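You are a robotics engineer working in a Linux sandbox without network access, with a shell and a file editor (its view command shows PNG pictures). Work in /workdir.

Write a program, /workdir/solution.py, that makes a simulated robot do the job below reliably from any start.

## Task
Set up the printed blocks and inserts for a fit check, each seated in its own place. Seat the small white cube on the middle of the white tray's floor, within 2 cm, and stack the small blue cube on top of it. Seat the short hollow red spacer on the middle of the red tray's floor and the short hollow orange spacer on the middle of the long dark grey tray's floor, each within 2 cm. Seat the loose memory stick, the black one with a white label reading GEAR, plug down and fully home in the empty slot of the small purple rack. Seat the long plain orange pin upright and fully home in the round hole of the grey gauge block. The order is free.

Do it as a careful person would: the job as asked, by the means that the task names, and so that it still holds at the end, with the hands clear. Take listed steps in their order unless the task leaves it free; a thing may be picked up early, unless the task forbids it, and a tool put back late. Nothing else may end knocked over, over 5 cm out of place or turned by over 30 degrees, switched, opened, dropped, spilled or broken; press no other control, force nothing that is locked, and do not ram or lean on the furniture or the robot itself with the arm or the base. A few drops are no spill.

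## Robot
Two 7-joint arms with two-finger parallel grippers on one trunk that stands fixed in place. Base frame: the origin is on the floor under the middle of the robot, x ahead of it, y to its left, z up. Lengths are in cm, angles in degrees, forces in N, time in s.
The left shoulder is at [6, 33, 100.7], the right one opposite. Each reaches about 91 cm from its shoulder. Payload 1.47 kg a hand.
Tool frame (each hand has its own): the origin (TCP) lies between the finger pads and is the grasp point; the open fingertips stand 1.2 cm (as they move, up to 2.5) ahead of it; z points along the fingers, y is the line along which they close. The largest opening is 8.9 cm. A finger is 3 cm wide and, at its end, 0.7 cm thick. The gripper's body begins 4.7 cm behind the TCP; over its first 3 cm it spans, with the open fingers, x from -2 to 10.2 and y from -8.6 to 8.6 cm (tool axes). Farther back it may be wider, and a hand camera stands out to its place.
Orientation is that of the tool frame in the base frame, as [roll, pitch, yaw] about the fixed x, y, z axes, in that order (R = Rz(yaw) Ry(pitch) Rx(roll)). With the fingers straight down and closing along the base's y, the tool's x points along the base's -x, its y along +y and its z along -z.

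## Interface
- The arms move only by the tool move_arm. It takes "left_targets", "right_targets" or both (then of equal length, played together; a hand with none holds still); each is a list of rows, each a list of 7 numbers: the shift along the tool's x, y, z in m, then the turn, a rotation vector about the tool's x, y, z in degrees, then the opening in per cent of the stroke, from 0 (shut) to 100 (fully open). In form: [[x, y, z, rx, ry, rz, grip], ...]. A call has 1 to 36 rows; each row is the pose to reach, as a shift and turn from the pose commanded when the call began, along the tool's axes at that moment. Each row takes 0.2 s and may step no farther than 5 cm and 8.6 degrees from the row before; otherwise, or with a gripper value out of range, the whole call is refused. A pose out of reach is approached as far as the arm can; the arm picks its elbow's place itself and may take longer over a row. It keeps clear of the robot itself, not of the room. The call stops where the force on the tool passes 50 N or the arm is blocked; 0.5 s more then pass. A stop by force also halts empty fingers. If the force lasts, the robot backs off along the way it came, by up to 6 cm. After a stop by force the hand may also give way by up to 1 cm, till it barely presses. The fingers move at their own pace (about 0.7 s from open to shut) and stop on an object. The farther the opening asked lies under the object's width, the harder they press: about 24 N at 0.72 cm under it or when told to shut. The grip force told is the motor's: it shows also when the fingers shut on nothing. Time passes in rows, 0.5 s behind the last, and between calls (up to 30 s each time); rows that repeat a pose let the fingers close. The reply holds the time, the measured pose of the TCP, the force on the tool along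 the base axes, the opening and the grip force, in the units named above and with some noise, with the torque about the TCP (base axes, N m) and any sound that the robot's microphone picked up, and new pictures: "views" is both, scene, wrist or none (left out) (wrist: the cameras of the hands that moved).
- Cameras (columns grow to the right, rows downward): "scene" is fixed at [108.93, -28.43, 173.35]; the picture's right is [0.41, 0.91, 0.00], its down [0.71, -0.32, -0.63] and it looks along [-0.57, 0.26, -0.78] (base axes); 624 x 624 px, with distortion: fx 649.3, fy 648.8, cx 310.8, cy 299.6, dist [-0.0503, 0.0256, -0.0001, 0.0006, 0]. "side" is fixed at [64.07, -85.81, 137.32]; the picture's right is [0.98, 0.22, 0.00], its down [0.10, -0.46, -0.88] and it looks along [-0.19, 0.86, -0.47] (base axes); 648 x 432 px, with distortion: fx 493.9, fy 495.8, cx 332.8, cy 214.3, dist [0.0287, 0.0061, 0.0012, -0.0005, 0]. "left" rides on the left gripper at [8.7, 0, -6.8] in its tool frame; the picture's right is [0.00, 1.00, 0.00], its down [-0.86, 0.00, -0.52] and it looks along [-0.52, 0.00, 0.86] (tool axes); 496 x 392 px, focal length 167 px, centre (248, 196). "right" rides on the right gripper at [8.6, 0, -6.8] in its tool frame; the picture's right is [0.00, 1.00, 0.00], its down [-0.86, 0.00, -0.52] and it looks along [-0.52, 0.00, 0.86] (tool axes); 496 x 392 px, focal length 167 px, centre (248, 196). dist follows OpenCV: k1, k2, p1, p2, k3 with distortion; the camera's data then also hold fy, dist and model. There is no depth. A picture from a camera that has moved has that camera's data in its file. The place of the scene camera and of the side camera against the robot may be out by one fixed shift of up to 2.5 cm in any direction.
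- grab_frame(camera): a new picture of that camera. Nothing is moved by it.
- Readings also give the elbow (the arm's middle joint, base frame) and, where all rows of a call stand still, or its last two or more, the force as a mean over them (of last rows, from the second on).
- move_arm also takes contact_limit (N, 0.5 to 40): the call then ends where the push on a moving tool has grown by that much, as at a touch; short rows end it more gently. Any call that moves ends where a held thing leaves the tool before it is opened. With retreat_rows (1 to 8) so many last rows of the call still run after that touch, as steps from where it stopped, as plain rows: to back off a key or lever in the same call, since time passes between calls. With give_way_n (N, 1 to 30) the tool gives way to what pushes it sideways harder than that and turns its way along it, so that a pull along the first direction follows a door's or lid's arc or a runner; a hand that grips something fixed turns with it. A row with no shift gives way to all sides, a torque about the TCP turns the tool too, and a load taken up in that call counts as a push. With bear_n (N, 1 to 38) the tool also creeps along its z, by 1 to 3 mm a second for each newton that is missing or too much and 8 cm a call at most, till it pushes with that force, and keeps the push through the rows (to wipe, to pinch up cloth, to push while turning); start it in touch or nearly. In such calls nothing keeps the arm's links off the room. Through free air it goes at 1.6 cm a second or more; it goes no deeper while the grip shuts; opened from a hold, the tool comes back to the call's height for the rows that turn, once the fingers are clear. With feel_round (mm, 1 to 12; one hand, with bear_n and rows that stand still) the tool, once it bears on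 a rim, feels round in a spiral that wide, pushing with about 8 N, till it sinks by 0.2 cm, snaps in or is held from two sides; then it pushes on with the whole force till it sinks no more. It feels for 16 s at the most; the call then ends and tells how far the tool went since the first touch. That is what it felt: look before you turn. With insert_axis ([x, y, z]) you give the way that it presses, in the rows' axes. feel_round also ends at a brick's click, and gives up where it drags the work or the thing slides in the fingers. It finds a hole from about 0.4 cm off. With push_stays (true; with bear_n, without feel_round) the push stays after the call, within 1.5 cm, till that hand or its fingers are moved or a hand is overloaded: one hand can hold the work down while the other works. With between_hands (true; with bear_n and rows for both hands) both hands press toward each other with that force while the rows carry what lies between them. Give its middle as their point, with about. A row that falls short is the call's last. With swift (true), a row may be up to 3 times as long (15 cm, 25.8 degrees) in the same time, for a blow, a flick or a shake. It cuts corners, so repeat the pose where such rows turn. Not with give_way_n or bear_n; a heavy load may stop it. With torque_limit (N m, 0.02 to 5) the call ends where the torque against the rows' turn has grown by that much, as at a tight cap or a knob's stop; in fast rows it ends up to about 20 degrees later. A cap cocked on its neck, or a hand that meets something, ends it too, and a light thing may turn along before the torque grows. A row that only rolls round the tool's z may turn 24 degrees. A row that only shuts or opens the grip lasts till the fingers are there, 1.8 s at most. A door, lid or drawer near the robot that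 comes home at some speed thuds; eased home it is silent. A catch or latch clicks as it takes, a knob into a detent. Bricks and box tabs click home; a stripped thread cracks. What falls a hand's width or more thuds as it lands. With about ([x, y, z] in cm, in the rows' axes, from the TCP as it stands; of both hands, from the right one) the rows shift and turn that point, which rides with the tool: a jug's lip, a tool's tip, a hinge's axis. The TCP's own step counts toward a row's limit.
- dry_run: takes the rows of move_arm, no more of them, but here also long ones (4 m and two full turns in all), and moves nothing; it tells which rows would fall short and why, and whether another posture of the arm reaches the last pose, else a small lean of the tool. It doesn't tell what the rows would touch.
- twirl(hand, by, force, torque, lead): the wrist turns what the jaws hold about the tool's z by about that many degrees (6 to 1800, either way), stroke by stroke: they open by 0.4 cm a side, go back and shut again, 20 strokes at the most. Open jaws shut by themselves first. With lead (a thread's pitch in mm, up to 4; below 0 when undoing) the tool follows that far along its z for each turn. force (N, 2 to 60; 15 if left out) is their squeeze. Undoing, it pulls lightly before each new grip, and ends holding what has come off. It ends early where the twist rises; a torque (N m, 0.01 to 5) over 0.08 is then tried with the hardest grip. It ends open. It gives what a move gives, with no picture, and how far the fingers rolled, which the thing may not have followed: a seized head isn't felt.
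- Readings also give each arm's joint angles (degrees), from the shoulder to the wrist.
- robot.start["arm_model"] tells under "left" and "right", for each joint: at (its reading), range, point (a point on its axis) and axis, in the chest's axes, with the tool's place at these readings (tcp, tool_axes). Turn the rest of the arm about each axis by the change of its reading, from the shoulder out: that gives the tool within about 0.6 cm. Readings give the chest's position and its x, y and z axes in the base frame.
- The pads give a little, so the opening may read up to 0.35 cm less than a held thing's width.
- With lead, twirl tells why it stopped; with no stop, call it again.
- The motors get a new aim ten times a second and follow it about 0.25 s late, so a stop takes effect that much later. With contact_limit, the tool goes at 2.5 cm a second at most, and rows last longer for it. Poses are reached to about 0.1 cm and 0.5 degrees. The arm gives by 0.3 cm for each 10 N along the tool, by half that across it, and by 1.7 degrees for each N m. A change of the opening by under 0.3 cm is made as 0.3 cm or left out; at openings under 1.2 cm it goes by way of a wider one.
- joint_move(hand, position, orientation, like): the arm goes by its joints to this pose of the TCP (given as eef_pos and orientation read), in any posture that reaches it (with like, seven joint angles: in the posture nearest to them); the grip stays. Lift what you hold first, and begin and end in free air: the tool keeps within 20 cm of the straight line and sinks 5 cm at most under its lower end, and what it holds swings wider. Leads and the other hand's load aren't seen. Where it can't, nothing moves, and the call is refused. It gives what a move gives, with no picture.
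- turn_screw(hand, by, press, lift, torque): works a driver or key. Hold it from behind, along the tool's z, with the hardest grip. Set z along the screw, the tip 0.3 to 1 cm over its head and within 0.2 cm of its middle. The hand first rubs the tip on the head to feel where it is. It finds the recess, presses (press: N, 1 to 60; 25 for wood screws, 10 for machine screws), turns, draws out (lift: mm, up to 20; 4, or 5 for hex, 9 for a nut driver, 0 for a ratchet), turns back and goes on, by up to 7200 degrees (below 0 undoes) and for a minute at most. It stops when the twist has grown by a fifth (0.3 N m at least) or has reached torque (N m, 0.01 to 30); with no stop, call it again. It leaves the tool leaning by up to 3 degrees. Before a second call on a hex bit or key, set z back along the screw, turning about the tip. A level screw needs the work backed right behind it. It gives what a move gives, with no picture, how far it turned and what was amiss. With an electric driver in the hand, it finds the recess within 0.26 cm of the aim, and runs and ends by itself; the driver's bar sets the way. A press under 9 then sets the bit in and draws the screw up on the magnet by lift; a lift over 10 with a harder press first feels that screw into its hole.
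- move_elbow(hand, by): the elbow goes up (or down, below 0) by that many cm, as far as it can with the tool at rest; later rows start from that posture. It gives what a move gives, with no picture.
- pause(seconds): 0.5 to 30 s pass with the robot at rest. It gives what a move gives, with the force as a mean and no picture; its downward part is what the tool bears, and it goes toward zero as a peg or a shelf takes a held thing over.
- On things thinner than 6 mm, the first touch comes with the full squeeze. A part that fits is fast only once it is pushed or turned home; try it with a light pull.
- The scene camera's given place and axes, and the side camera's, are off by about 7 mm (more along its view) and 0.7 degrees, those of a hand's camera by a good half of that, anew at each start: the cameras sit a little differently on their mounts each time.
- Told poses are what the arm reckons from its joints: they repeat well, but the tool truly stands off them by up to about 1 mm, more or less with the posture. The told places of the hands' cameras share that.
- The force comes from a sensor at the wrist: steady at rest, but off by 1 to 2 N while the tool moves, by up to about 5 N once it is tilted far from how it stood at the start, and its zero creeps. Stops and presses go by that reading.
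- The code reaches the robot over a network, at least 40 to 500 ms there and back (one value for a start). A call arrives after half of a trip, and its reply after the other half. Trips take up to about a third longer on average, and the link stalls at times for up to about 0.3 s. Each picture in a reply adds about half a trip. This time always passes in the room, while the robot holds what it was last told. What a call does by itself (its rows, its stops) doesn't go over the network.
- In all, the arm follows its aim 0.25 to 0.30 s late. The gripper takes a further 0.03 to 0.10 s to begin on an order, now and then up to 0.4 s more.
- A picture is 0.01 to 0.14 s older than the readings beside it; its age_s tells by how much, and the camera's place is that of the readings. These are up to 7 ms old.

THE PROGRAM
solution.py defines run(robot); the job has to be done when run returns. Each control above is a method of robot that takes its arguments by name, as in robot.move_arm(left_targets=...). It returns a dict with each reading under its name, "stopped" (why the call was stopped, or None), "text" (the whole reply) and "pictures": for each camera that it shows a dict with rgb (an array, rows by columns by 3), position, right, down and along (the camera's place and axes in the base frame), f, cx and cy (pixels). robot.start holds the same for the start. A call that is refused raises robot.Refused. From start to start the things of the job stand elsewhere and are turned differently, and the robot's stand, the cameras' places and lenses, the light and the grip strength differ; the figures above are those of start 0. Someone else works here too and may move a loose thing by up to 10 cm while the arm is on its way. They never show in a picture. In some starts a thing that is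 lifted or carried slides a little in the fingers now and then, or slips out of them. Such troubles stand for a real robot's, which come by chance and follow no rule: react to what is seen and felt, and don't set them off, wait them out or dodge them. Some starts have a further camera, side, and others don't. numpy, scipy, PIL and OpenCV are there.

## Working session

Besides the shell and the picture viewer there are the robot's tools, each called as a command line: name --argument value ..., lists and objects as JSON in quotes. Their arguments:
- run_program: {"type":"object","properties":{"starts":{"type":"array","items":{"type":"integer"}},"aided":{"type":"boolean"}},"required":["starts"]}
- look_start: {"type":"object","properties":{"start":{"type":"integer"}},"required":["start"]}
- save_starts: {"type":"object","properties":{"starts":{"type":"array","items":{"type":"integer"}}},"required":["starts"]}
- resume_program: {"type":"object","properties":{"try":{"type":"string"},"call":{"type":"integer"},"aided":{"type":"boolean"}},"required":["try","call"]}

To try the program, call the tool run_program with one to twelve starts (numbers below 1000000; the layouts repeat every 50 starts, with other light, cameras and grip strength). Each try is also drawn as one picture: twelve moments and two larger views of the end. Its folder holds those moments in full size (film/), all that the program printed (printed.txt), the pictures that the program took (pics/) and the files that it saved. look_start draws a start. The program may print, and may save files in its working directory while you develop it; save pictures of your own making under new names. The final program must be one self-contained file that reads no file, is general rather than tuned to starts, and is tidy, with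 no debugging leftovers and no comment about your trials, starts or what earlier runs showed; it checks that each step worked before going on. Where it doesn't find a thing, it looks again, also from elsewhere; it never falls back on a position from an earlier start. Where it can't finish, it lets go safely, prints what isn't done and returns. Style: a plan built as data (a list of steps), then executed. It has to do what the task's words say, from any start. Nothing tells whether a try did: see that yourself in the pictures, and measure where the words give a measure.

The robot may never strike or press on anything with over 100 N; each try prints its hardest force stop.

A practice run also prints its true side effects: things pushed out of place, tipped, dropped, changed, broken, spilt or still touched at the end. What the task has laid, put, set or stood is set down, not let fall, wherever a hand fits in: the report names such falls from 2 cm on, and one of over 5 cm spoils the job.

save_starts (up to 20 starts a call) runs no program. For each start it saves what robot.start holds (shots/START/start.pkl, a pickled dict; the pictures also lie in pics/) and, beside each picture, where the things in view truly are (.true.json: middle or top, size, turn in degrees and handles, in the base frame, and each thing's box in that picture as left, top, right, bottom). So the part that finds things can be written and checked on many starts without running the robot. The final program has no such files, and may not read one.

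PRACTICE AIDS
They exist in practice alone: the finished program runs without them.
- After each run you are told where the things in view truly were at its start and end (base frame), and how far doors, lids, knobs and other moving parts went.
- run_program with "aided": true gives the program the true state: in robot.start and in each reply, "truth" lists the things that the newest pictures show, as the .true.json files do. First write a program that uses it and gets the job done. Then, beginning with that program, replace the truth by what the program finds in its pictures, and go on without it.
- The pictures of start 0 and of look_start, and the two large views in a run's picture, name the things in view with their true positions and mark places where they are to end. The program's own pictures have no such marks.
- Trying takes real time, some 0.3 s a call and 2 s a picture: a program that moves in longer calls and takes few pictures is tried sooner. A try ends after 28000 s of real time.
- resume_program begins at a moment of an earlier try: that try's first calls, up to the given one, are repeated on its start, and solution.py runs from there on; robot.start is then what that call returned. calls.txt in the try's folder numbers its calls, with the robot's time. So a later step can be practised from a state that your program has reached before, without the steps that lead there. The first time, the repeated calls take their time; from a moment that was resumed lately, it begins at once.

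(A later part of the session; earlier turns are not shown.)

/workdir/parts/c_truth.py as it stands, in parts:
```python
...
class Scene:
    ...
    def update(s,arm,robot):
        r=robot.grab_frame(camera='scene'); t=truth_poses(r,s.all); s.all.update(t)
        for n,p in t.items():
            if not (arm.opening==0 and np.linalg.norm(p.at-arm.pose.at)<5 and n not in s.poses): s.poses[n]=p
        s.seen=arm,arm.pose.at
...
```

run_program --starts '[1,2,3,4,5,6]' --aided true

```text
start 1: the program ran to its end; ended at 294 s after 146 calls; force stops 0; side effects: none; picture: runs/007_start1/film.png
truly, at the start (base frame, cm): printed test cube middle [45.2, 14.1, 91.0], turned -143.0 degrees; finished parts tray top [68.4, 0.7, 90.3], turned -104.0 degrees; printed test cube middle [52.7, -4.9, 91.0], turned 45.0 degrees; printed spacer middle [47.1, -34.3, 91.0], turned 18.0 degrees; scrap tray top [69.4, -26.9, 90.3], turned -53.0 degrees; printed spacer middle [39.6, -13.9, 91.0], turned -55.0 degrees; small prints tray top [45.4, 36.7, 90.3], turned 74.0 degrees; memory stick middle [49.1, 7.0, 93.9], turned -90.0 degrees; left rack slot top [50.0, -13.3, 90.4], turned -90.0 degrees; printed test pin middle [36.2, -2.7, 93.0], turned -3.0 degrees; gauge bore top [50.0, 8.0, 90.5], turned -90.0 degrees; memory stick middle [50.0, -16.7, 93.0], turned -90.0 degrees; stick rack middle [50.0, -15.0, 90.7], turned -90.0 degrees; bore gauge middle [50.0, 8.0, 91.7], turned -90.0 degrees; small prints tray middle [45.4, 36.7, 91.2], turned 74.0 degrees; scrap tray middle [69.4, -26.9, 91.7], turned -53.0 degrees
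truly, at the end (base frame, cm): printed test cube middle [68.4, 0.7, 91.4], turned -134.0 degrees; finished parts tray top [68.4, 0.7, 90.3], turned -104.0 degrees; printed test cube middle [68.4, 0.8, 93.4], turned 46.0 degrees; printed spacer middle [69.5, -26.9, 91.4], turned 21.0 degrees; scrap tray top [69.4, -26.9, 90.3], turned -53.0 degrees; printed spacer middle [45.5, 36.8, 91.4], turned -45.0 degrees; small prints tray top [45.4, 36.7, 90.3], turned 74.0 degrees; memory stick middle [50.1, -13.3, 93.0], turned 90.0 degrees; left rack slot top [50.0, -13.3, 90.4], turned -90.0 degrees; printed test pin middle [50.2, 8.0, 93.5], turned 0.0 degrees; gauge bore top [50.2, 8.0, 90.5], turned -91.0 degrees; small prints tray middle [45.4, 36.7, 91.2], turned 74.0 degrees
truly, parts that move: printer print button slides from 0 (shut) to 2 (open) mm: -0 at the start, -0 to -0 on the way, -0 at the end; printer heat button slides from 0 (shut) to 2 (open) mm: -0 at the start, -0 to -0 on the way, -0 at the end; printer purge button slides from 0 (shut) to 2 (open) mm: -0 at the start, -0 to -0 on the way, -0 at the end; printer stop button slides from 0 (shut) to 2 (open) mm: -0 at the start, -0 to -0 on the way, -0 at the end; printer bed out button slides from 0 (shut) to 2 (open) mm: -0 at the start, -0 to -0 on the way, -0 at the end; dryer start button slides from 0 (shut) to 2 (open) mm: -0 at the start, -0 to -0 on the way, -0 at the end; printer unload button slides from 0 (shut) to 2 (open) mm: -0 at the start, -0 to -0 on the way, -0 at the end; printer home button slides from 0 (shut) to 2 (open) mm: -0 at the start, -0 to -0 on the way, -0 at the end
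white cube: the left hand was stopped: stopped in row 2 (left hand): the held thing left the tool; the commanded pose is now the measured one
not done: []

start 2: the program ran to its end; ended at 248 s after 199 calls; force stops 0; side effects: none; picture: runs/007_start2/film.png
truly, at the start (base frame, cm): printed test cube middle [36.4, 8.8, 91.0], turned 78.0 degrees; finished parts tray top [68.0, -3.5, 90.3], turned -90.0 degrees; printed test cube middle [44.2, -10.6, 91.0], turned -66.0 degrees; printed spacer middle [54.9, -42.0, 91.0], turned 146.0 degrees; scrap tray top [61.5, -26.7, 90.3], turned -109.0 degrees; printed spacer middle [36.8, 0.4, 91.0], turned 115.0 degrees; small prints tray top [50.5, 44.5, 90.3], turned -57.0 degrees; memory stick middle [49.1, 7.0, 93.9], turned -90.0 degrees; left rack slot top [50.0, -13.3, 90.4], turned -90.0 degrees; printed test pin middle [41.6, -3.6, 93.0], turned 166.0 degrees; gauge bore top [50.0, 8.0, 90.5], turned -90.0 degrees; memory stick middle [50.0, -16.7, 93.0], turned -90.0 degrees; stick rack middle [50.0, -15.0, 90.7], turned -90.0 degrees; bore gauge middle [50.0, 8.0, 91.7], turned -90.0 degrees; scrap tray middle [61.5, -26.7, 91.7], turned -109.0 degrees; small prints tray middle [50.5, 44.5, 91.2], turned -57.0 degrees
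truly, at the end (base frame, cm): printed test cube middle [68.0, -3.5, 91.4], turned 30.0 degrees; finished parts tray top [68.0, -3.5, 90.3], turned -90.0 degrees; printed test cube middle [68.0, -3.4, 93.4], turned -60.0 degrees; printed spacer middle [61.5, -26.7, 91.4], turned 146.0 degrees; scrap tray top [61.5, -26.7, 90.3], turned -109.0 degrees; printed spacer middle [50.6, 44.6, 91.4], turned 124.0 degrees; small prints tray top [50.5, 44.5, 90.3], turned -57.0 degrees; memory stick middle [45.5, 4.5, 90.4], turned 22.0 degrees; left rack slot top [50.0, -13.3, 90.4], turned -90.0 degrees; printed test pin middle [49.9, 7.9, 93.5], turned 163.0 degrees; gauge bore top [49.9, 7.9, 90.5], turned -90.0 degrees; small prints tray middle [50.5, 44.5, 91.2], turned -57.0 degrees
truly, parts that move: printer print button slides from 0 (shut) to 2 (open) mm: -0 at the start, -0 to -0 on the way, -0 at the end; dryer start button slides from 0 (shut) to 2 (open) mm: -0 at the start, -0 to -0 on the way, -0 at the end; printer purge button slides from 0 (shut) to 2 (open) mm: -0 at the start, -0 to -0 on the way, -0 at the end; printer stop button slides from 0 (shut) to 2 (open) mm: -0 at the start, -0 to -0 on the way, -0 at the end; printer unload button slides from 0 (shut) to 2 (open) mm: -0 at the start, -0 to -0 on the way, -0 at the end; printer power switch turns from -12 (shut) to 12 (open) degrees: 12 at the start, 12 to 12 on the way, 12 at the end; printer home button slides from 0 (shut) to 2 (open) mm: -0 at the start, -0 to -0 on the way, -0 at the end
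orange spacer: the left hand was stopped: stopped in row 7 (left hand): the held thing left the tool; the commanded pose is now the measured one
stick: no grip on the stick suits
relay stick
stick: no grip on the stick suits
relay stick
stick: the left hand was stopped: stopped in row 3 (left hand): the held thing left the tool; the commanded pose is now the measured one
stick: no grip on the stick suits
hold pin [-0.5  -0.   -3.28] [-0.52  0.02 -3.57]
not done: ['stick']

start 3: the program ran to its end; ended at 283 s after 171 calls; force stops 0; side effects: none; picture: runs/007_start3/film.png
truly, at the start (base frame, cm): printed test cube middle [43.9, 22.3, 91.0], turned 53.0 degrees; finished parts tray top [73.0, -3.5, 90.3], turned -90.0 degrees; printed test cube middle [56.5, -4.6, 91.0], turned 71.0 degrees; printed spacer middle [49.8, -33.3, 91.0], turned -71.0 degrees; scrap tray top [75.0, -28.5, 90.3], turned -99.0 degrees; printed spacer middle [43.6, 6.3, 91.0], turned 87.0 degrees; small prints tray top [48.3, 45.5, 90.3], turned 105.0 degrees; memory stick middle [54.1, 7.0, 93.9], turned -90.0 degrees; left rack slot top [55.0, -13.3, 90.4], turned -90.0 degrees; printed test pin middle [67.9, 20.5, 93.0], turned -158.0 degrees; gauge bore top [55.0, 8.0, 90.5], turned -90.0 degrees; memory stick middle [55.0, -16.7, 93.0], turned -90.0 degrees; stick rack middle [55.0, -15.0, 90.7], turned -90.0 degrees; bore gauge middle [55.0, 8.0, 91.7], turned -90.0 degrees; small prints tray middle [48.3, 45.5, 91.2], turned 105.0 degrees
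truly, at the end (base frame, cm): printed test cube middle [73.1, -3.5, 91.4], turned 45.0 degrees; finished parts tray top [73.0, -3.5, 90.3], turned -90.0 degrees; printed test cube middle [73.1, -3.5, 93.4], turned 30.0 degrees; printed spacer middle [75.0, -28.5, 91.4], turned -59.0 degrees; scrap tray top [75.0, -28.5, 90.3], turned -99.0 degrees; printed spacer middle [48.3, 45.5, 91.4], turned 89.0 degrees; small prints tray top [48.3, 45.5, 90.3], turned 105.0 degrees; memory stick middle [55.0, -13.4, 93.0], turned 89.0 degrees; left rack slot top [55.0, -13.4, 90.4], turned -90.0 degrees; printed test pin middle [55.0, 8.1, 93.5], turned -166.0 degrees; gauge bore top [55.0, 8.2, 90.5], turned -90.0 degrees; small prints tray middle [48.3, 45.5, 91.2], turned 105.0 degrees
truly, parts that move: printer print button slides from 0 (shut) to 2 (open) mm: -0 at the start, -0 to -0 on the way, -0 at the end; printer stop button slides from 0 (shut) to 2 (open) mm: -0 at the start, -0 to -0 on the way, -0 at the end; printer load button slides from 0 (shut) to 2 (open) mm: -0 at the start, -0 to -0 on the way, -0 at the end; printer bed out button slides from 0 (shut) to 2 (open) mm: -0 at the start, -0 to -0 on the way, -0 at the end; printer power switch turns from -12 (shut) to 12 (open) degrees: 12 at the start, 12 to 12 on the way, 12 at the end; printer purge button slides from 0 (shut) to 2 (open) mm: -0 at the start, -0 to -0 on the way, -0 at the end; dryer start button slides from 0 (shut) to 2 (open) mm: -0 at the start, -0 to -0 on the way, -0 at the end; printer unload button slides from 0 (shut) to 2 (open) mm: -0 at the start, -0 to -0 on the way, -0 at the end
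blue cube: the fingers did not close on the blue cube
relay blue cube
hold stick [-0.49  0.   -3.39] [-0.34  0.05 -3.27]
not done: []

start 4: the program ran to its end; ended at 268 s after 164 calls; force stops 0; side effects: none; picture: runs/007_start4/film.png
truly, at the start (base frame, cm): printed test cube middle [43.9, 3.9, 91.0], turned 179.0 degrees; finished parts tray top [68.0, -8.5, 90.3], turned -90.0 degrees; printed test cube middle [55.9, -28.9, 91.0], turned 123.0 degrees; printed spacer middle [44.7, -45.0, 91.0], turned 124.0 degrees; scrap tray top [67.0, -31.0, 90.3], turned -90.0 degrees; printed spacer middle [42.1, -2.6, 91.0], turned 66.0 degrees; small prints tray top [48.6, 31.5, 90.3], turned 82.0 degrees; memory stick middle [49.1, 2.0, 93.9], turned -90.0 degrees; left rack slot top [50.0, -18.3, 90.4], turned -90.0 degrees; printed test pin middle [57.5, 10.3, 93.0], turned 68.0 degrees; gauge bore top [50.0, 3.0, 90.5], turned -90.0 degrees; bore gauge middle [50.0, 3.0, 91.7], turned -90.0 degrees; memory stick middle [50.0, -21.7, 93.0], turned -90.0 degrees; small prints tray middle [48.6, 31.5, 91.2], turned 82.0 degrees; stick rack middle [50.0, -20.0, 90.7], turned -90.0 degrees; printer purge button middle [76.9, 16.5, 105.2], slid to -0.0 (shut 0.0, open 0.2)
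truly, at the end (base frame, cm): printed test cube middle [68.1, -8.5, 91.4], turned -180.0 degrees; finished parts tray top [68.0, -8.5, 90.3], turned -90.0 degrees; printed test cube middle [68.0, -8.5, 93.4], turned 120.0 degrees; printed spacer middle [67.1, -31.0, 91.4], turned 120.0 degrees; scrap tray top [67.0, -31.0, 90.3], turned -90.0 degrees; printed spacer middle [48.6, 31.5, 91.4], turned 67.0 degrees; small prints tray top [48.6, 31.5, 90.3], turned 82.0 degrees; memory stick middle [50.0, -18.3, 93.0], turned 91.0 degrees; left rack slot top [50.0, -18.3, 90.4], turned -90.0 degrees; printed test pin middle [50.0, 2.9, 93.5], turned 61.0 degrees; gauge bore top [49.9, 2.9, 90.5], turned -90.0 degrees; small prints tray middle [48.6, 31.5, 91.2], turned 82.0 degrees
truly, parts that move: printer purge button slides from 0 (shut) to 2 (open) mm: -0 at the start, -0 to -0 on the way, -0 at the end; printer print button slides from 0 (shut) to 2 (open) mm: -0 at the start, -0 to -0 on the way, -0 at the end; printer home button slides from 0 (shut) to 2 (open) mm: -0 at the start, -0 to -0 on the way, -0 at the end; printer unload button slides from 0 (shut) to 2 (open) mm: -0 at the start, -0 to -0 on the way, -0 at the end; printer power switch turns from -12 (shut) to 12 (open) degrees: 12 at the start, 12 to 12 on the way, 12 at the end; printer stop button slides from 0 (shut) to 2 (open) mm: -0 at the start, -0 to -0 on the way, -0 at the end; printer bed out button slides from 0 (shut) to 2 (open) mm: -0 at the start, -0 to -0 on the way, -0 at the end; printer heat button slides from 0 (shut) to 2 (open) mm: -0 at the start, -0 to -0 on the way, -0 at the end
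stick: no grip on the stick suits
relay stick
not done: []

start 5: the program ran to its end; ended at 303 s after 160 calls; force stops 0; side effects: none; picture: runs/007_start5/film.png
truly, at the start (base frame, cm): printed test cube middle [41.8, 12.0, 91.0], turned 155.0 degrees; finished parts tray top [57.4, -11.0, 90.3], turned -90.0 degrees; printed test cube middle [45.4, -30.5, 91.0], turned 71.0 degrees; printed spacer middle [36.1, -33.3, 91.0], turned -160.0 degrees; scrap tray top [65.1, -32.6, 90.3], turned 169.0 degrees; printed spacer middle [31.9, -22.4, 91.0], turned 89.0 degrees; small prints tray top [42.9, 43.7, 90.3], turned 108.0 degrees; memory stick middle [44.1, 2.0, 93.9], turned -90.0 degrees; left rack slot top [45.0, -18.3, 90.4], turned -90.0 degrees; printed test pin middle [33.8, 5.7, 93.0], turned -115.0 degrees; gauge bore top [45.0, 3.0, 90.5], turned -90.0 degrees; memory stick middle [45.0, -21.7, 93.0], turned -90.0 degrees; stick rack middle [45.0, -20.0, 90.7], turned -90.0 degrees; bore gauge middle [45.0, 3.0, 91.7], turned -90.0 degrees; printer purge button middle [71.9, 16.5, 105.2], slid to -0.0 (shut 0.0, open 0.2); printer heat button middle [71.9, 19.7, 105.2], slid to -0.0 (shut 0.0, open 0.2)
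truly, at the end (base frame, cm): printed test cube middle [57.4, -10.9, 91.4], turned 150.0 degrees; finished parts tray top [57.4, -11.0, 90.3], turned -90.0 degrees; printed test cube middle [57.4, -10.9, 93.4], turned 75.0 degrees; printed spacer middle [65.2, -32.6, 91.4], turned -176.0 degrees; scrap tray top [65.1, -32.6, 90.3], turned 169.0 degrees; printed spacer middle [43.0, 43.7, 91.4], turned -161.0 degrees; small prints tray top [42.9, 43.7, 90.3], turned 108.0 degrees; memory stick middle [45.0, -18.3, 93.0], turned -89.0 degrees; left rack slot top [45.0, -18.3, 90.4], turned -90.0 degrees; printed test pin middle [45.0, 2.9, 93.5], turned -120.0 degrees; gauge bore top [45.0, 2.9, 90.5], turned -90.0 degrees; small prints tray middle [42.9, 43.7, 91.2], turned 108.0 degrees; memory stick middle [45.0, -21.7, 93.0], turned -90.0 degrees
truly, parts that move: printer purge button slides from 0 (shut) to 2 (open) mm: -0 at the start, -0 to -0 on the way, -0 at the end; printer heat button slides from 0 (shut) to 2 (open) mm: -0 at the start, -0 to -0 on the way, -0 at the end; printer print button slides from 0 (shut) to 2 (open) mm: -0 at the start, -0 to -0 on the way, -0 at the end; printer home button slides from 0 (shut) to 2 (open) mm: -0 at the start, -0 to -0 on the way, -0 at the end; printer stop button slides from 0 (shut) to 2 (open) mm: -0 at the start, -0 to -0 on the way, -0 at the end; printer load button slides from 0 (shut) to 2 (open) mm: -0 at the start, -0 to -0 on the way, -0 at the end; printer power switch turns from -12 (shut) to 12 (open) degrees: 12 at the start, 12 to 12 on the way, 12 at the end; dryer start button slides from 0 (shut) to 2 (open) mm: -0 at the start, -0 to -0 on the way, -0 at the end
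white cube: the left hand was stopped: stopped in row 1 (left hand): the held thing left the tool; the commanded pose is now the measured one
red spacer: the fingers did not close on the red spacer
hold stick [-0.69  0.   -3.3 ] [-0.49 -0.09 -3.46]
not done: []

start 6: the program ran to its end; ended at 292 s after 180 calls; force stops 0; side effects: none; picture: runs/007_start6/film.png
truly, at the start (base frame, cm): printed test cube middle [46.7, 4.2, 91.0], turned 93.0 degrees; finished parts tray top [73.0, -8.5, 90.3], turned -90.0 degrees; printed test cube middle [59.7, -9.7, 91.0], turned 147.0 degrees; printed spacer middle [54.6, -33.1, 91.0], turned 72.0 degrees; scrap tray top [61.9, -46.6, 90.3], turned -95.0 degrees; printed spacer middle [51.8, -28.2, 91.0], turned -136.0 degrees; small prints tray top [63.3, 30.1, 90.3], turned -142.0 degrees; memory stick middle [54.1, 2.0, 93.9], turned -90.0 degrees; left rack slot top [55.0, -18.3, 90.4], turned -90.0 degrees; printed test pin middle [65.2, 9.3, 93.0], turned 154.0 degrees; gauge bore top [55.0, 3.0, 90.5], turned -90.0 degrees; memory stick middle [55.0, -21.7, 93.0], turned -90.0 degrees; stick rack middle [55.0, -20.0, 90.7], turned -90.0 degrees; bore gauge middle [55.0, 3.0, 91.7], turned -90.0 degrees
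truly, at the end (base frame, cm): printed test cube middle [73.1, -8.4, 91.4], turned 89.0 degrees; finished parts tray top [73.0, -8.5, 90.3], turned -90.0 degrees; printed test cube middle [73.1, -8.4, 93.4], turned 134.0 degrees; printed spacer middle [61.9, -46.6, 91.4], turned 70.0 degrees; scrap tray top [61.9, -46.6, 90.3], turned -95.0 degrees; printed spacer middle [63.3, 30.1, 91.4], turned -143.0 degrees; small prints tray top [63.3, 30.1, 90.3], turned -142.0 degrees; memory stick middle [55.0, -18.3, 93.0], turned 90.0 degrees; left rack slot top [55.0, -18.3, 90.4], turned -90.0 degrees; printed test pin middle [54.9, 2.9, 93.5], turned 151.0 degrees; gauge bore top [54.9, 2.9, 90.5], turned -90.0 degrees
truly, parts that move: printer print button slides from 0 (shut) to 2 (open) mm: -0 at the start, -0 to -0 on the way, -0 at the end; dryer start button slides from 0 (shut) to 2 (open) mm: -0 at the start, -0 to -0 on the way, -0 at the end; printer unload button slides from 0 (shut) to 2 (open) mm: -0 at the start, -0 to -0 on the way, -0 at the end; printer home button slides from 0 (shut) to 2 (open) mm: -0 at the start, -0 to -0 on the way, -0 at the end; printer power switch turns from -12 (shut) to 12 (open) degrees: 12 at the start, 12 to 12 on the way, 12 at the end; printer load button slides from 0 (shut) to 2 (open) mm: -0 at the start, -0 to -0 on the way, -0 at the end; printer stop button slides from 0 (shut) to 2 (open) mm: -0 at the start, -0 to -0 on the way, -0 at the end; printer purge button slides from 0 (shut) to 2 (open) mm: -0 at the start, -0 to -0 on the way, -0 at the end
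orange spacer: the left hand was stopped: stopped in row 2 (left hand): the held thing left the tool; the commanded pose is now the measured one
stick: no grip on the stick suits
relay stick
pin: the left hand fell short of its pose
not done: []
```

```bash
cd /workdir; cat > dev/timeline.py <<'E'
import sys,pickle,numpy as np
from scipy.spatial.transform import Rotation as Ro
np.set_printoptions(precision=1,suppress=True)
def things(r):
    T=r.get('truth',[]); by=lambda n:[t for t in T if t['name']==n and 'centre' in t]; o={}
    for names,key in ((('W','B'),'printed test cube'),(('R','O'),'printed spacer'),(('stick','knob'),'memory stick'),(('pin',),'printed test pin'),(('gauge',),'bore gauge'),(('rack',),'stick rack')):
        if len(by(key))==len(names): o.update(zip(names,by(key)))
    return o
for d in sys.argv[1:]:
    L=pickle.load(open(d+'/log.pkl','rb')); print('==',d); last={}; hold={}; minel=999
    for i,(n,kw,r) in enumerate(L):
        if 'left_eef_pos' in r: rd=r; minel=min(minel,r['left_elbow'][2],r['right_elbow'][2])
        h=next((h for h in('left','right') if h+'_targets' in kw),None)
        st=r.get('stopped')
        if n=='dry_run':
            for k,v in r.items():
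                if 'short' in k: print(i,'dry',k[:5],str(v)[:130])
            continue
        if st and 'touch' not in st and 'contact' not in st: print(i,h,'t',r['time'],st[:70],np.array(r[h+'_eef_pos']),{k:v for k,v in r.items() if 'sound' in k})
        for k,t in things(r).items():
            c=np.array(t['centre']); hh=[h for h in('left','right') if np.linalg.norm(c-rd[h+'_eef_pos'])<5.5 and rd[h+'_grasp_force']>8 and rd[h+'_grip_width']>1]
            if hh and k in('W','B','R','O','stick','pin'):
                R=Ro.from_euler('xyz',rd[hh[0]+'_orientation'],degrees=True).as_matrix(); loc=(c-rd[hh[0]+'_eef_pos'])@R
                if k in hold and np.linalg.norm(hold[k]-loc)>0.22: print(i,'  slide',k,hold[k],loc,'tilt',t['tilt'],n,list(kw))
                if k not in hold or np.linalg.norm(hold[k]-loc)>0.22: hold[k]=loc
            else:
                hold.pop(k,None)
                if k in last and np.linalg.norm(last[k]-c)>0.45: print(i,'  moved',k,last[k],'->',c,'yaw',t['yaw'],'tilt',t['tilt'],'hand',h,np.array(rd[(h or 'left')+'_eef_pos']))
            last[k]=c
    print('lowest elbow',minel)
E
python3 dev/timeline.py runs/007_start*
```

```text
== runs/007_start1
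20 left t 41.7 stopped in row 2 (left hand): the held thing left the tool; the comman [44.8 14.6 99.1] {}
20   moved W [45.2 14.1 93.1] -> [44.2 15.3 91. ] yaw -132.0 tilt 0 hand left [44.8 14.6 99.1]
41 right t 82.4 stopped in row 22 (right hand): the force on the tool changed by as mu [67.9  0.3 93.6] {}
59 right t 111.7 stopped in row 22 (right hand): the force on the tool changed by as mu [67.9  0.3 95.6] {}
78 right t 144.9 stopped in row 21 (right hand): the force on the tool changed by as mu [ 68.8 -26.8  93.7] {}
99 left t 188.5 stopped in row 19 (left hand): the force on the tool changed by as muc [45.  37.2 93.7] {}
110 left t 208.1 stopped in row 29 (left hand): the force on the tool changed by as muc [46.8  7.  96.2] {}
120 left t 229.2 stopped in row 24 (left hand): the force on the tool changed by as muc [ 47.6 -13.4  95.2] {}
133   moved pin [36.2 -2.7 93. ] -> [36.1 -2.7 95.1] yaw -3.0 tilt 0 hand left [35.9 -2.4 98.3]
139 left t 262.6 stopped in row 19 (left hand): the force on the tool changed by as muc [49.8  8.2 99.7] {}
lowest elbow 118.9
== runs/007_start2
23 right t 39.1 stopped in row 20 (right hand): the force on the tool changed by as mu [67.4 -3.9 93.6] {}
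41 right t 64.1 stopped in row 23 (right hand): the force on the tool changed by as mu [67.5 -3.8 95.5] {}
60 right t 89.1 stopped in row 22 (right hand): the force on the tool changed by as mu [ 60.8 -26.8  93.6] {}
77 left t 114.8 stopped in row 7 (left hand): the held thing left the tool; the comman [41.5 17.4 97.2] {}
77   moved O [36.8  0.3 95. ] -> [40.3 11.4 91. ] yaw 121.0 tilt 0 hand left [41.5 17.4 97.2]
96 left t 139.2 stopped in row 20 (left hand): the force on the tool changed by as muc [50.  44.9 93.6] {}
105 dry left  row 10, 11 (row 10: the arm would meet the robot's body; short by 0.2 cm and 21.0 degrees; another posture of the arm reaches the 
106 dry left  row 10, 11 (row 10: the arm would meet the robot's body; short by 0.2 cm and 23.0 degrees; another posture of the arm reaches the 
107 dry left  row 10, 11 (row 10: joint 7 at its end (1 is at the shoulder); short by 0.2 cm and 18.0 degrees; another posture of the arm reache
108 dry right row 5, 6, 7, 8 (row 5: the arm would meet the other arm; short by 10.2 cm and 6.0 degrees; another posture of the arm reaches the 
109 dry right row 5, 6, 7, 8 (row 5: the arm would meet the other arm; short by 9.6 cm and 6.0 degrees; another posture of the arm reaches the l
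110 dry right row 5, 6, 7, 8 (row 5: the arm would meet the other arm; short by 10.3 cm and 7.0 degrees; another posture of the arm reaches the 
112 dry left  row 10, 11 (row 10: the arm would meet the robot's body; short by 0.2 cm and 21.0 degrees; another posture of the arm reaches the 
113 dry left  row 10, 11 (row 10: the arm would meet the robot's body; short by 0.2 cm and 23.0 degrees; another posture of the arm reaches the 
114 dry left  row 10, 11 (row 10: joint 7 at its end (1 is at the shoulder); short by 0.2 cm and 18.0 degrees; another posture of the arm reache
115 dry right row 5, 6, 7, 8 (row 5: the arm would meet the other arm; short by 10.2 cm and 6.0 degrees; another posture of the arm reaches the 
116 dry right row 5, 6, 7, 8 (row 5: the arm would meet the other arm; short by 9.6 cm and 6.0 degrees; another posture of the arm reaches the l
117 dry right row 5, 6, 7, 8 (row 5: the arm would meet the other arm; short by 10.3 cm and 7.0 degrees; another posture of the arm reaches the 
123 left t 157.2 stopped in row 29 (left hand): the force on the tool changed by as muc [48.5  7.  96.4] {}
131 left t 167.4 stopped in row 21 (left hand): the force on the tool changed by as muc [38.3  2.9 93.1] {}
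136 dry left  row 10, 11 (row 10: joint 7 at its end (1 is at the shoulder); short by 0.2 cm and 18.0 degrees; another posture of the arm reache
137 dry left  row 10, 11 (row 10: the arm would meet the robot's body; short by 0.2 cm and 21.0 degrees; another posture of the arm reaches the 
138 dry left  row 10, 11 (row 10: joint 7 at its end (1 is at the shoulder); short by 0.1 cm and 16.0 degrees; another posture of the arm reache
139 dry right row 4, 5, 6, 7, 8, 9, 10, 11, 12, 13, 14 (row 4: the arm would meet the other arm; short by 8.3 cm and 5.0 degrees; another postur
140 dry right row 4, 5, 6, 7, 8 (row 4: the arm would meet the other arm; short by 8.9 cm and 5.0 degrees; another posture of the arm reaches th
141 dry right row 4, 5, 6, 7, 8, 9, 10, 11, 12, 13 (row 4: the arm would meet the other arm; short by 5.1 cm and 4.0 degrees; another posture of
143 dry left  row 10, 11 (row 10: joint 7 at its end (1 is at the shoulder); short by 0.2 cm and 18.0 degrees; another posture of the arm reache
144 dry left  row 10, 11 (row 10: the arm would meet the robot's body; short by 0.2 cm and 21.0 degrees; another posture of the arm reaches the 
145 dry left  row 10, 11 (row 10: joint 7 at its end (1 is at the shoulder); short by 0.1 cm and 16.0 degrees; another posture of the arm reache
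146 dry right row 4, 5, 6, 7, 8, 9, 10, 11, 12, 13, 14 (row 4: the arm would meet the other arm; short by 8.3 cm and 5.0 degrees; another postur
147 dry right row 4, 5, 6, 7, 8 (row 4: the arm would meet the other arm; short by 8.9 cm and 5.0 degrees; another posture of the arm reaches th
148 dry right row 4, 5, 6, 7, 8, 9, 10, 11, 12, 13 (row 4: the arm would meet the other arm; short by 5.1 cm and 4.0 degrees; another posture of
151 left t 180.7 stopped in row 29 (left hand): the force on the tool changed by as muc [38.3  2.9 92.9] {}
158 left t 190.2 stopped in row 21 (left hand): the force on the tool changed by as muc [41.4  3.4 93.1] {}
168 left t 203.9 stopped in row 29 (left hand): the force on the tool changed by as muc [40.1  4.1 92.9] {}
172 left t 208.3 stopped in row 3 (left hand): the held thing left the tool; the comman [ 40.    4.2 103.1] {}
172   moved stick [42.   3.  92.4] -> [45.5  4.5 90.4] yaw 22.0 tilt 90 hand left [ 40.    4.2 103.1]
188   slide pin [-0.5  0.   3.3] [-0.6  0.   3.5] tilt 1 move_arm ['left_targets']
193 left t 238.8 stopped in row 21 (left hand): the force on the tool changed by as muc [49.7  8.2 97.1] {}
lowest elbow 119.9
== runs/007_start3
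23 right t 41.8 stopped in row 20 (right hand): the force on the tool changed by as mu [72.6 -4.  93.7] {}
36   moved B [56.5 -4.6 91. ] -> [62.2 -9.4 91. ] yaw 64.0 tilt 0 hand left [55.7 -4.4 93.2]
42 dry right row 4, 5, 6, 7, 8, 9 (row 4: the arm would meet the other arm; short by 2.6 cm and 1.0 degrees; no clear posture reaches the last 
43 dry right row 4, 5, 6, 7, 9, 10 (row 4: the arm would meet the other arm; short by 2.6 cm and 1.0 degrees; another posture of the arm reache
47 dry right row 4, 5, 6, 7, 8 (row 4: the arm would meet the other arm; short by 9.9 cm and 4.0 degrees; another posture of the arm reaches th
48 dry right row 4, 5, 6, 7, 8, 9 (row 4: the arm would meet the other arm; short by 9.9 cm and 4.0 degrees; another posture of the arm reaches
59 left t 97.2 stopped in row 22 (left hand): the force on the tool changed by as muc [47.7 -5.8 93.2] {}
78 right t 132.2 stopped in row 23 (right hand): the force on the tool changed by as mu [72.5 -3.8 95.7] {}
97 right t 159.9 stopped in row 21 (right hand): the force on the tool changed by as mu [ 74.3 -28.6  93.7] {}
118 left t 194.3 stopped in row 19 (left hand): the force on the tool changed by as muc [47.7 45.9 93.6] {}
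129 left t 211.2 stopped in row 30 (left hand): the force on the tool changed by as muc [51.9  7.  96.2] {}
139 left t 227.7 stopped in row 10 (left hand): the force on the tool changed by as muc [ 52.6 -13.3  96.3] {}
142 left t 232.0 stopped in row 10 (left hand): the force on the tool changed by as muc [ 52.8 -13.3  96.4] {}
145 left t 239.0 stopped in row 23 (left hand): the force on the tool changed by as muc [ 52.4 -13.3  95.4] {}
164 left t 268.6 stopped in row 17 (left hand): the force on the tool changed by as muc [54.8  8.3 99.8] {}
165 left t 273.3 stopped in row 3 (left hand): it sank and bears again, or is held from [54.7  8.3 96.8] {}
lowest elbow 120.11
== runs/007_start4
23 right t 43.9 stopped in row 20 (right hand): the force on the tool changed by as mu [67.4 -8.6 93.5] {}
41 right t 74.2 stopped in row 22 (right hand): the force on the tool changed by as mu [67.5 -8.9 95.7] {}
60 right t 104.6 stopped in row 20 (right hand): the force on the tool changed by as mu [ 66.4 -31.1  93.6] {}
81 left t 141.9 stopped in row 19 (left hand): the force on the tool changed by as muc [48.  31.7 93.6] {}
90 dry left  row 10, 11 (row 10: joint 7 at its end (1 is at the shoulder); short by 0.2 cm and 26.0 degrees; another posture of the arm reache
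91 dry left  row 10, 11 (row 10: joint 7 at its end (1 is at the shoulder); short by 0.2 cm and 28.0 degrees; another posture of the arm reache
92 dry left  row 10, 11 (row 10: joint 7 at its end (1 is at the shoulder); short by 0.2 cm and 26.0 degrees; another posture of the arm reache
93 dry right row 4, 5, 6, 7 (row 4: the arm would meet the other arm; short by 10.4 cm and 7.0 degrees; another posture of the arm reaches the 
94 dry right row 4, 5, 6, 7 (row 4: the arm would meet the other arm; short by 10.3 cm and 7.0 degrees; another posture of the arm reaches the 
95 dry right row 4, 5, 6, 7 (row 4: the arm would meet the other arm; short by 10.4 cm and 7.0 degrees; another posture of the arm reaches the 
96 dry right row 4, 5, 6, 7 (row 4: the arm would meet the other arm; short by 9.6 cm and 6.0 degrees; another posture of the arm reaches the l
98 dry left  row 10, 11 (row 10: joint 7 at its end (1 is at the shoulder); short by 0.2 cm and 26.0 degrees; another posture of the arm reache
99 dry left  row 10, 11 (row 10: joint 7 at its end (1 is at the shoulder); short by 0.2 cm and 28.0 degrees; another posture of the arm reache
100 dry left  row 10, 11 (row 10: joint 7 at its end (1 is at the shoulder); short by 0.2 cm and 26.0 degrees; another posture of the arm reache
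101 dry right row 4, 5, 6, 7 (row 4: the arm would meet the other arm; short by 10.4 cm and 7.0 degrees; another posture of the arm reaches the 
102 dry right row 4, 5, 6, 7 (row 4: the arm would meet the other arm; short by 10.3 cm and 7.0 degrees; another posture of the arm reaches the 
103 dry right row 4, 5, 6, 7 (row 4: the arm would meet the other arm; short by 10.4 cm and 7.0 degrees; another posture of the arm reaches the 
104 dry right row 4, 5, 6, 7 (row 4: the arm would meet the other arm; short by 9.6 cm and 6.0 degrees; another posture of the arm reaches the l
110 left t 166.3 stopped in row 29 (left hand): the force on the tool changed by as muc [48.5  1.9 96.3] {}
118 left t 178.9 stopped in row 21 (left hand): the force on the tool changed by as muc [41.4 -5.6 93. ] {}
128 left t 194.8 stopped in row 30 (left hand): the force on the tool changed by as muc [40.2 -4.9 92.7] {}
138 left t 215.7 stopped in row 22 (left hand): the force on the tool changed by as muc [ 47.4 -18.4  95.3] {}
158 left t 256.7 stopped in row 20 (left hand): the force on the tool changed by as muc [49.6  3.  96.8] {}
lowest elbow 119.0
== runs/007_start5
20 left t 41.2 stopped in row 1 (left hand): the held thing left the tool; the comman [41.2 12.3 95.8] {}
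39 left t 72.6 stopped in row 21 (left hand): the force on the tool changed by as muc [ 56.9 -10.6  93.6] {}
59 right t 110.9 stopped in row 22 (right hand): the force on the tool changed by as mu [ 56.7 -10.7  95.6] {}
70   moved R [ 36.1 -33.3  91. ] -> [ 34.3 -40.6  91. ] yaw -167.0 tilt 0 hand right [ 35.8 -33.9  93.3]
90 right t 163.6 stopped in row 20 (right hand): the force on the tool changed by as mu [ 64.8 -33.1  93.6] {}
111 left t 207.1 stopped in row 20 (left hand): the force on the tool changed by as muc [42.5 43.2 93.6] {}
124 right t 232.4 stopped in row 30 (right hand): the force on the tool changed by as mu [41.8  2.1 96.1] {}
131   slide stick [-0.7 -0.   3.3] [-0.5  0.1  3.5] tilt 0 grab_frame ['camera']
133   slide stick [-0.5  0.1  3.5] [-0.6  0.   3.3] tilt 0 move_arm ['right_targets']
134 right t 250.5 stopped in row 24 (right hand): the force on the tool changed by as mu [ 47.4 -18.2  95.4] {}
154 right t 291.2 stopped in row 20 (right hand): the force on the tool changed by as mu [44.8  2.8 96.8] {}
lowest elbow 118.9
== runs/007_start6
23 right t 45.9 stopped in row 20 (right hand): the force on the tool changed by as mu [72.4 -8.4 93.6] {}
41 right t 74.2 stopped in row 24 (right hand): the force on the tool changed by as mu [72.5 -9.  95.6] {}
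60 right t 104.0 stopped in row 20 (right hand): the force on the tool changed by as mu [ 61.4 -46.2  93.7] {}
76 left t 133.8 stopped in row 2 (left hand): the held thing left the tool; the comman [ 51.  -27.8 100.2] {}
76   moved O [ 51.8 -28.2  93.1] -> [ 52.  -27.9  91. ] yaw -148.0 tilt 0 hand left [ 51.  -27.8 100.2]
95 left t 166.0 stopped in row 20 (left hand): the force on the tool changed by as muc [62.5 30.6 93.6] {}
104 dry left  row 10, 11 (row 10: joint 7 at its end (1 is at the shoulder); short by 0.2 cm and 25.0 degrees; another posture of the arm reache
105 dry left  row 10, 11 (row 10: joint 7 at its end (1 is at the shoulder); short by 0.2 cm and 25.0 degrees; another posture of the arm reache
106 dry left  row 10, 11 (row 10: joint 7 at its end (1 is at the shoulder); short by 0.3 cm and 26.0 degrees; another posture of the arm reache
107 dry right row 5, 6, 7, 8 (row 5: the arm would meet the other arm; short by 10.5 cm and 6.0 degrees; another posture of the arm reaches the 
108 dry right row 5, 6, 7, 8 (row 5: the arm would meet the other arm; short by 10.2 cm and 6.0 degrees; another posture of the arm reaches the 
109 dry right row 5, 6, 7, 8, 14, 15 (row 5: the arm would meet the other arm; short by 10.7 cm and 8.0 degrees; another posture of the arm reac
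111 dry left  row 10, 11 (row 10: joint 7 at its end (1 is at the shoulder); short by 0.2 cm and 25.0 degrees; another posture of the arm reache
112 dry left  row 10, 11 (row 10: joint 7 at its end (1 is at the shoulder); short by 0.2 cm and 25.0 degrees; another posture of the arm reache
113 dry left  row 10, 11 (row 10: joint 7 at its end (1 is at the shoulder); short by 0.3 cm and 26.0 degrees; another posture of the arm reache
114 dry right row 5, 6, 7, 8 (row 5: the arm would meet the other arm; short by 10.5 cm and 6.0 degrees; another posture of the arm reaches the 
115 dry right row 5, 6, 7, 8 (row 5: the arm would meet the other arm; short by 10.2 cm and 6.0 degrees; another posture of the arm reaches the 
116 dry right row 5, 6, 7, 8, 14, 15 (row 5: the arm would meet the other arm; short by 10.7 cm and 8.0 degrees; another posture of the arm reac
122 left t 190.7 stopped in row 30 (left hand): the force on the tool changed by as muc [53.5  2.  96.3] {}
130 left t 202.8 stopped in row 19 (left hand): the force on the tool changed by as muc [44.4  0.4 93. ] {}
140 left t 218.7 stopped in row 30 (left hand): the force on the tool changed by as muc [43.1  1.2 92.7] {}
150 left t 238.4 stopped in row 24 (left hand): the force on the tool changed by as muc [ 52.5 -18.4  95.2] {}
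174 left t 280.8 stopped in row 19 (left hand): the force on the tool changed by as muc [54.6  3.  96.8] {}
lowest elbow 112.68
```

```bash
cd /workdir; python3 - <<'E'
import pickle,numpy as np
np.set_printoptions(precision=0,suppress=True,linewidth=200)
L=pickle.load(open('runs/007_start6/log.pkl','rb'))
for i,(n,kw,r) in enumerate(L):
    if n=='move_arm' and 'left_targets' in kw and len(kw['left_targets'])>3 and 'contact_limit' not in kw and (i<10 or 60<i) and (len(kw['left_targets'])>7 or i>150):
        print(i,np.array(r['left_eef_pos']),np.array(r['left_orientation']),np.array(r['left_joint angles']),np.array(r['left_elbow']),[ (k,v) for k,v in r.items() if 'reach' in k or 'short' in k])
print([v for k,v in L[104][2].items() if 'short' in k])
E
```

```text
1 [ 44.  32. 116.] [180. -20. -90.] [ 20. -17. -25. 103.  13.  94. -93.] [  3.  37. 130.] []
2 [ 36.  24. 116.] [-180.  -35.   -0.] [ -9. -62.  18. 141.  15.  64.   2.] [-17.  28. 119.] []
5 [ 27.  52. 120.] [180. -10.   0.] [-12. -41. -19. 113.  -8.  98. -29.] [-10.  31. 126.] []
69 [ 51. -28. 100.] [-180.  -40.  -31.] [-90. -43. 134.  80.  20.  31.  17.] [ 10.  10. 120.] []
91 [ 62.  31. 101.] [-180.  -40.  -37.] [-113.    1.  110.  123.   46.   34.  -74.] [ 11.  34. 130.] []
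102 [ 52.   2. 103.] [180. -50.   0.] [-130.    6.  172.  127.  -65.   35.   89.] [  8.  32. 130.] []
145 [ 53. -18. 102.] [180.  40. 180.] [ 17.  41.  61.  80. -77.  74. -92.] [ 25.  22. 121.] []
152 [ 53. -18. 102.] [-180.   40. -180.] [ 17.  41.  60.  80. -76.  74. -92.] [ 25.  22. 121.] []
157 [ 58.  -6. 103.] [-180.   16. -112.] [ 35.  59.  47.  22. -56. 112. -66.] [ 26.  15. 113.] [('left hand out of reach, approached as far as the arm can', 'row 11 (row 11: the arm is stretched; short by 0.7 cm and 3.0 degrees)')]
161 [ 65.   9. 103.] [180. -15. -26.] [-10.  24.  40.  86. -17.  61.   5.] [ 22.  32. 126.] []
169 [ 55.   3. 103.] [-180.  -15.  -30.] [-12.  10.  47. 103.  -9.  56.   8.] [ 15.  31. 129.] []
176 [ 55.   3. 104.] [-180.  -15.  -30.] [-10.   9.  45. 102.  -9.  58.   8.] [ 15.  31. 129.] []
180 [ 27.  52. 120.] [180. -10.  -0.] [-28. -38. -11. 113.  -0.  97. -38.] [ -7.  27. 127.] []
['row 10, 11 (row 10: joint 7 at its end (1 is at the shoulder); short by 0.2 cm and 25.0 degrees; another posture of the arm reaches the last pose)']
```

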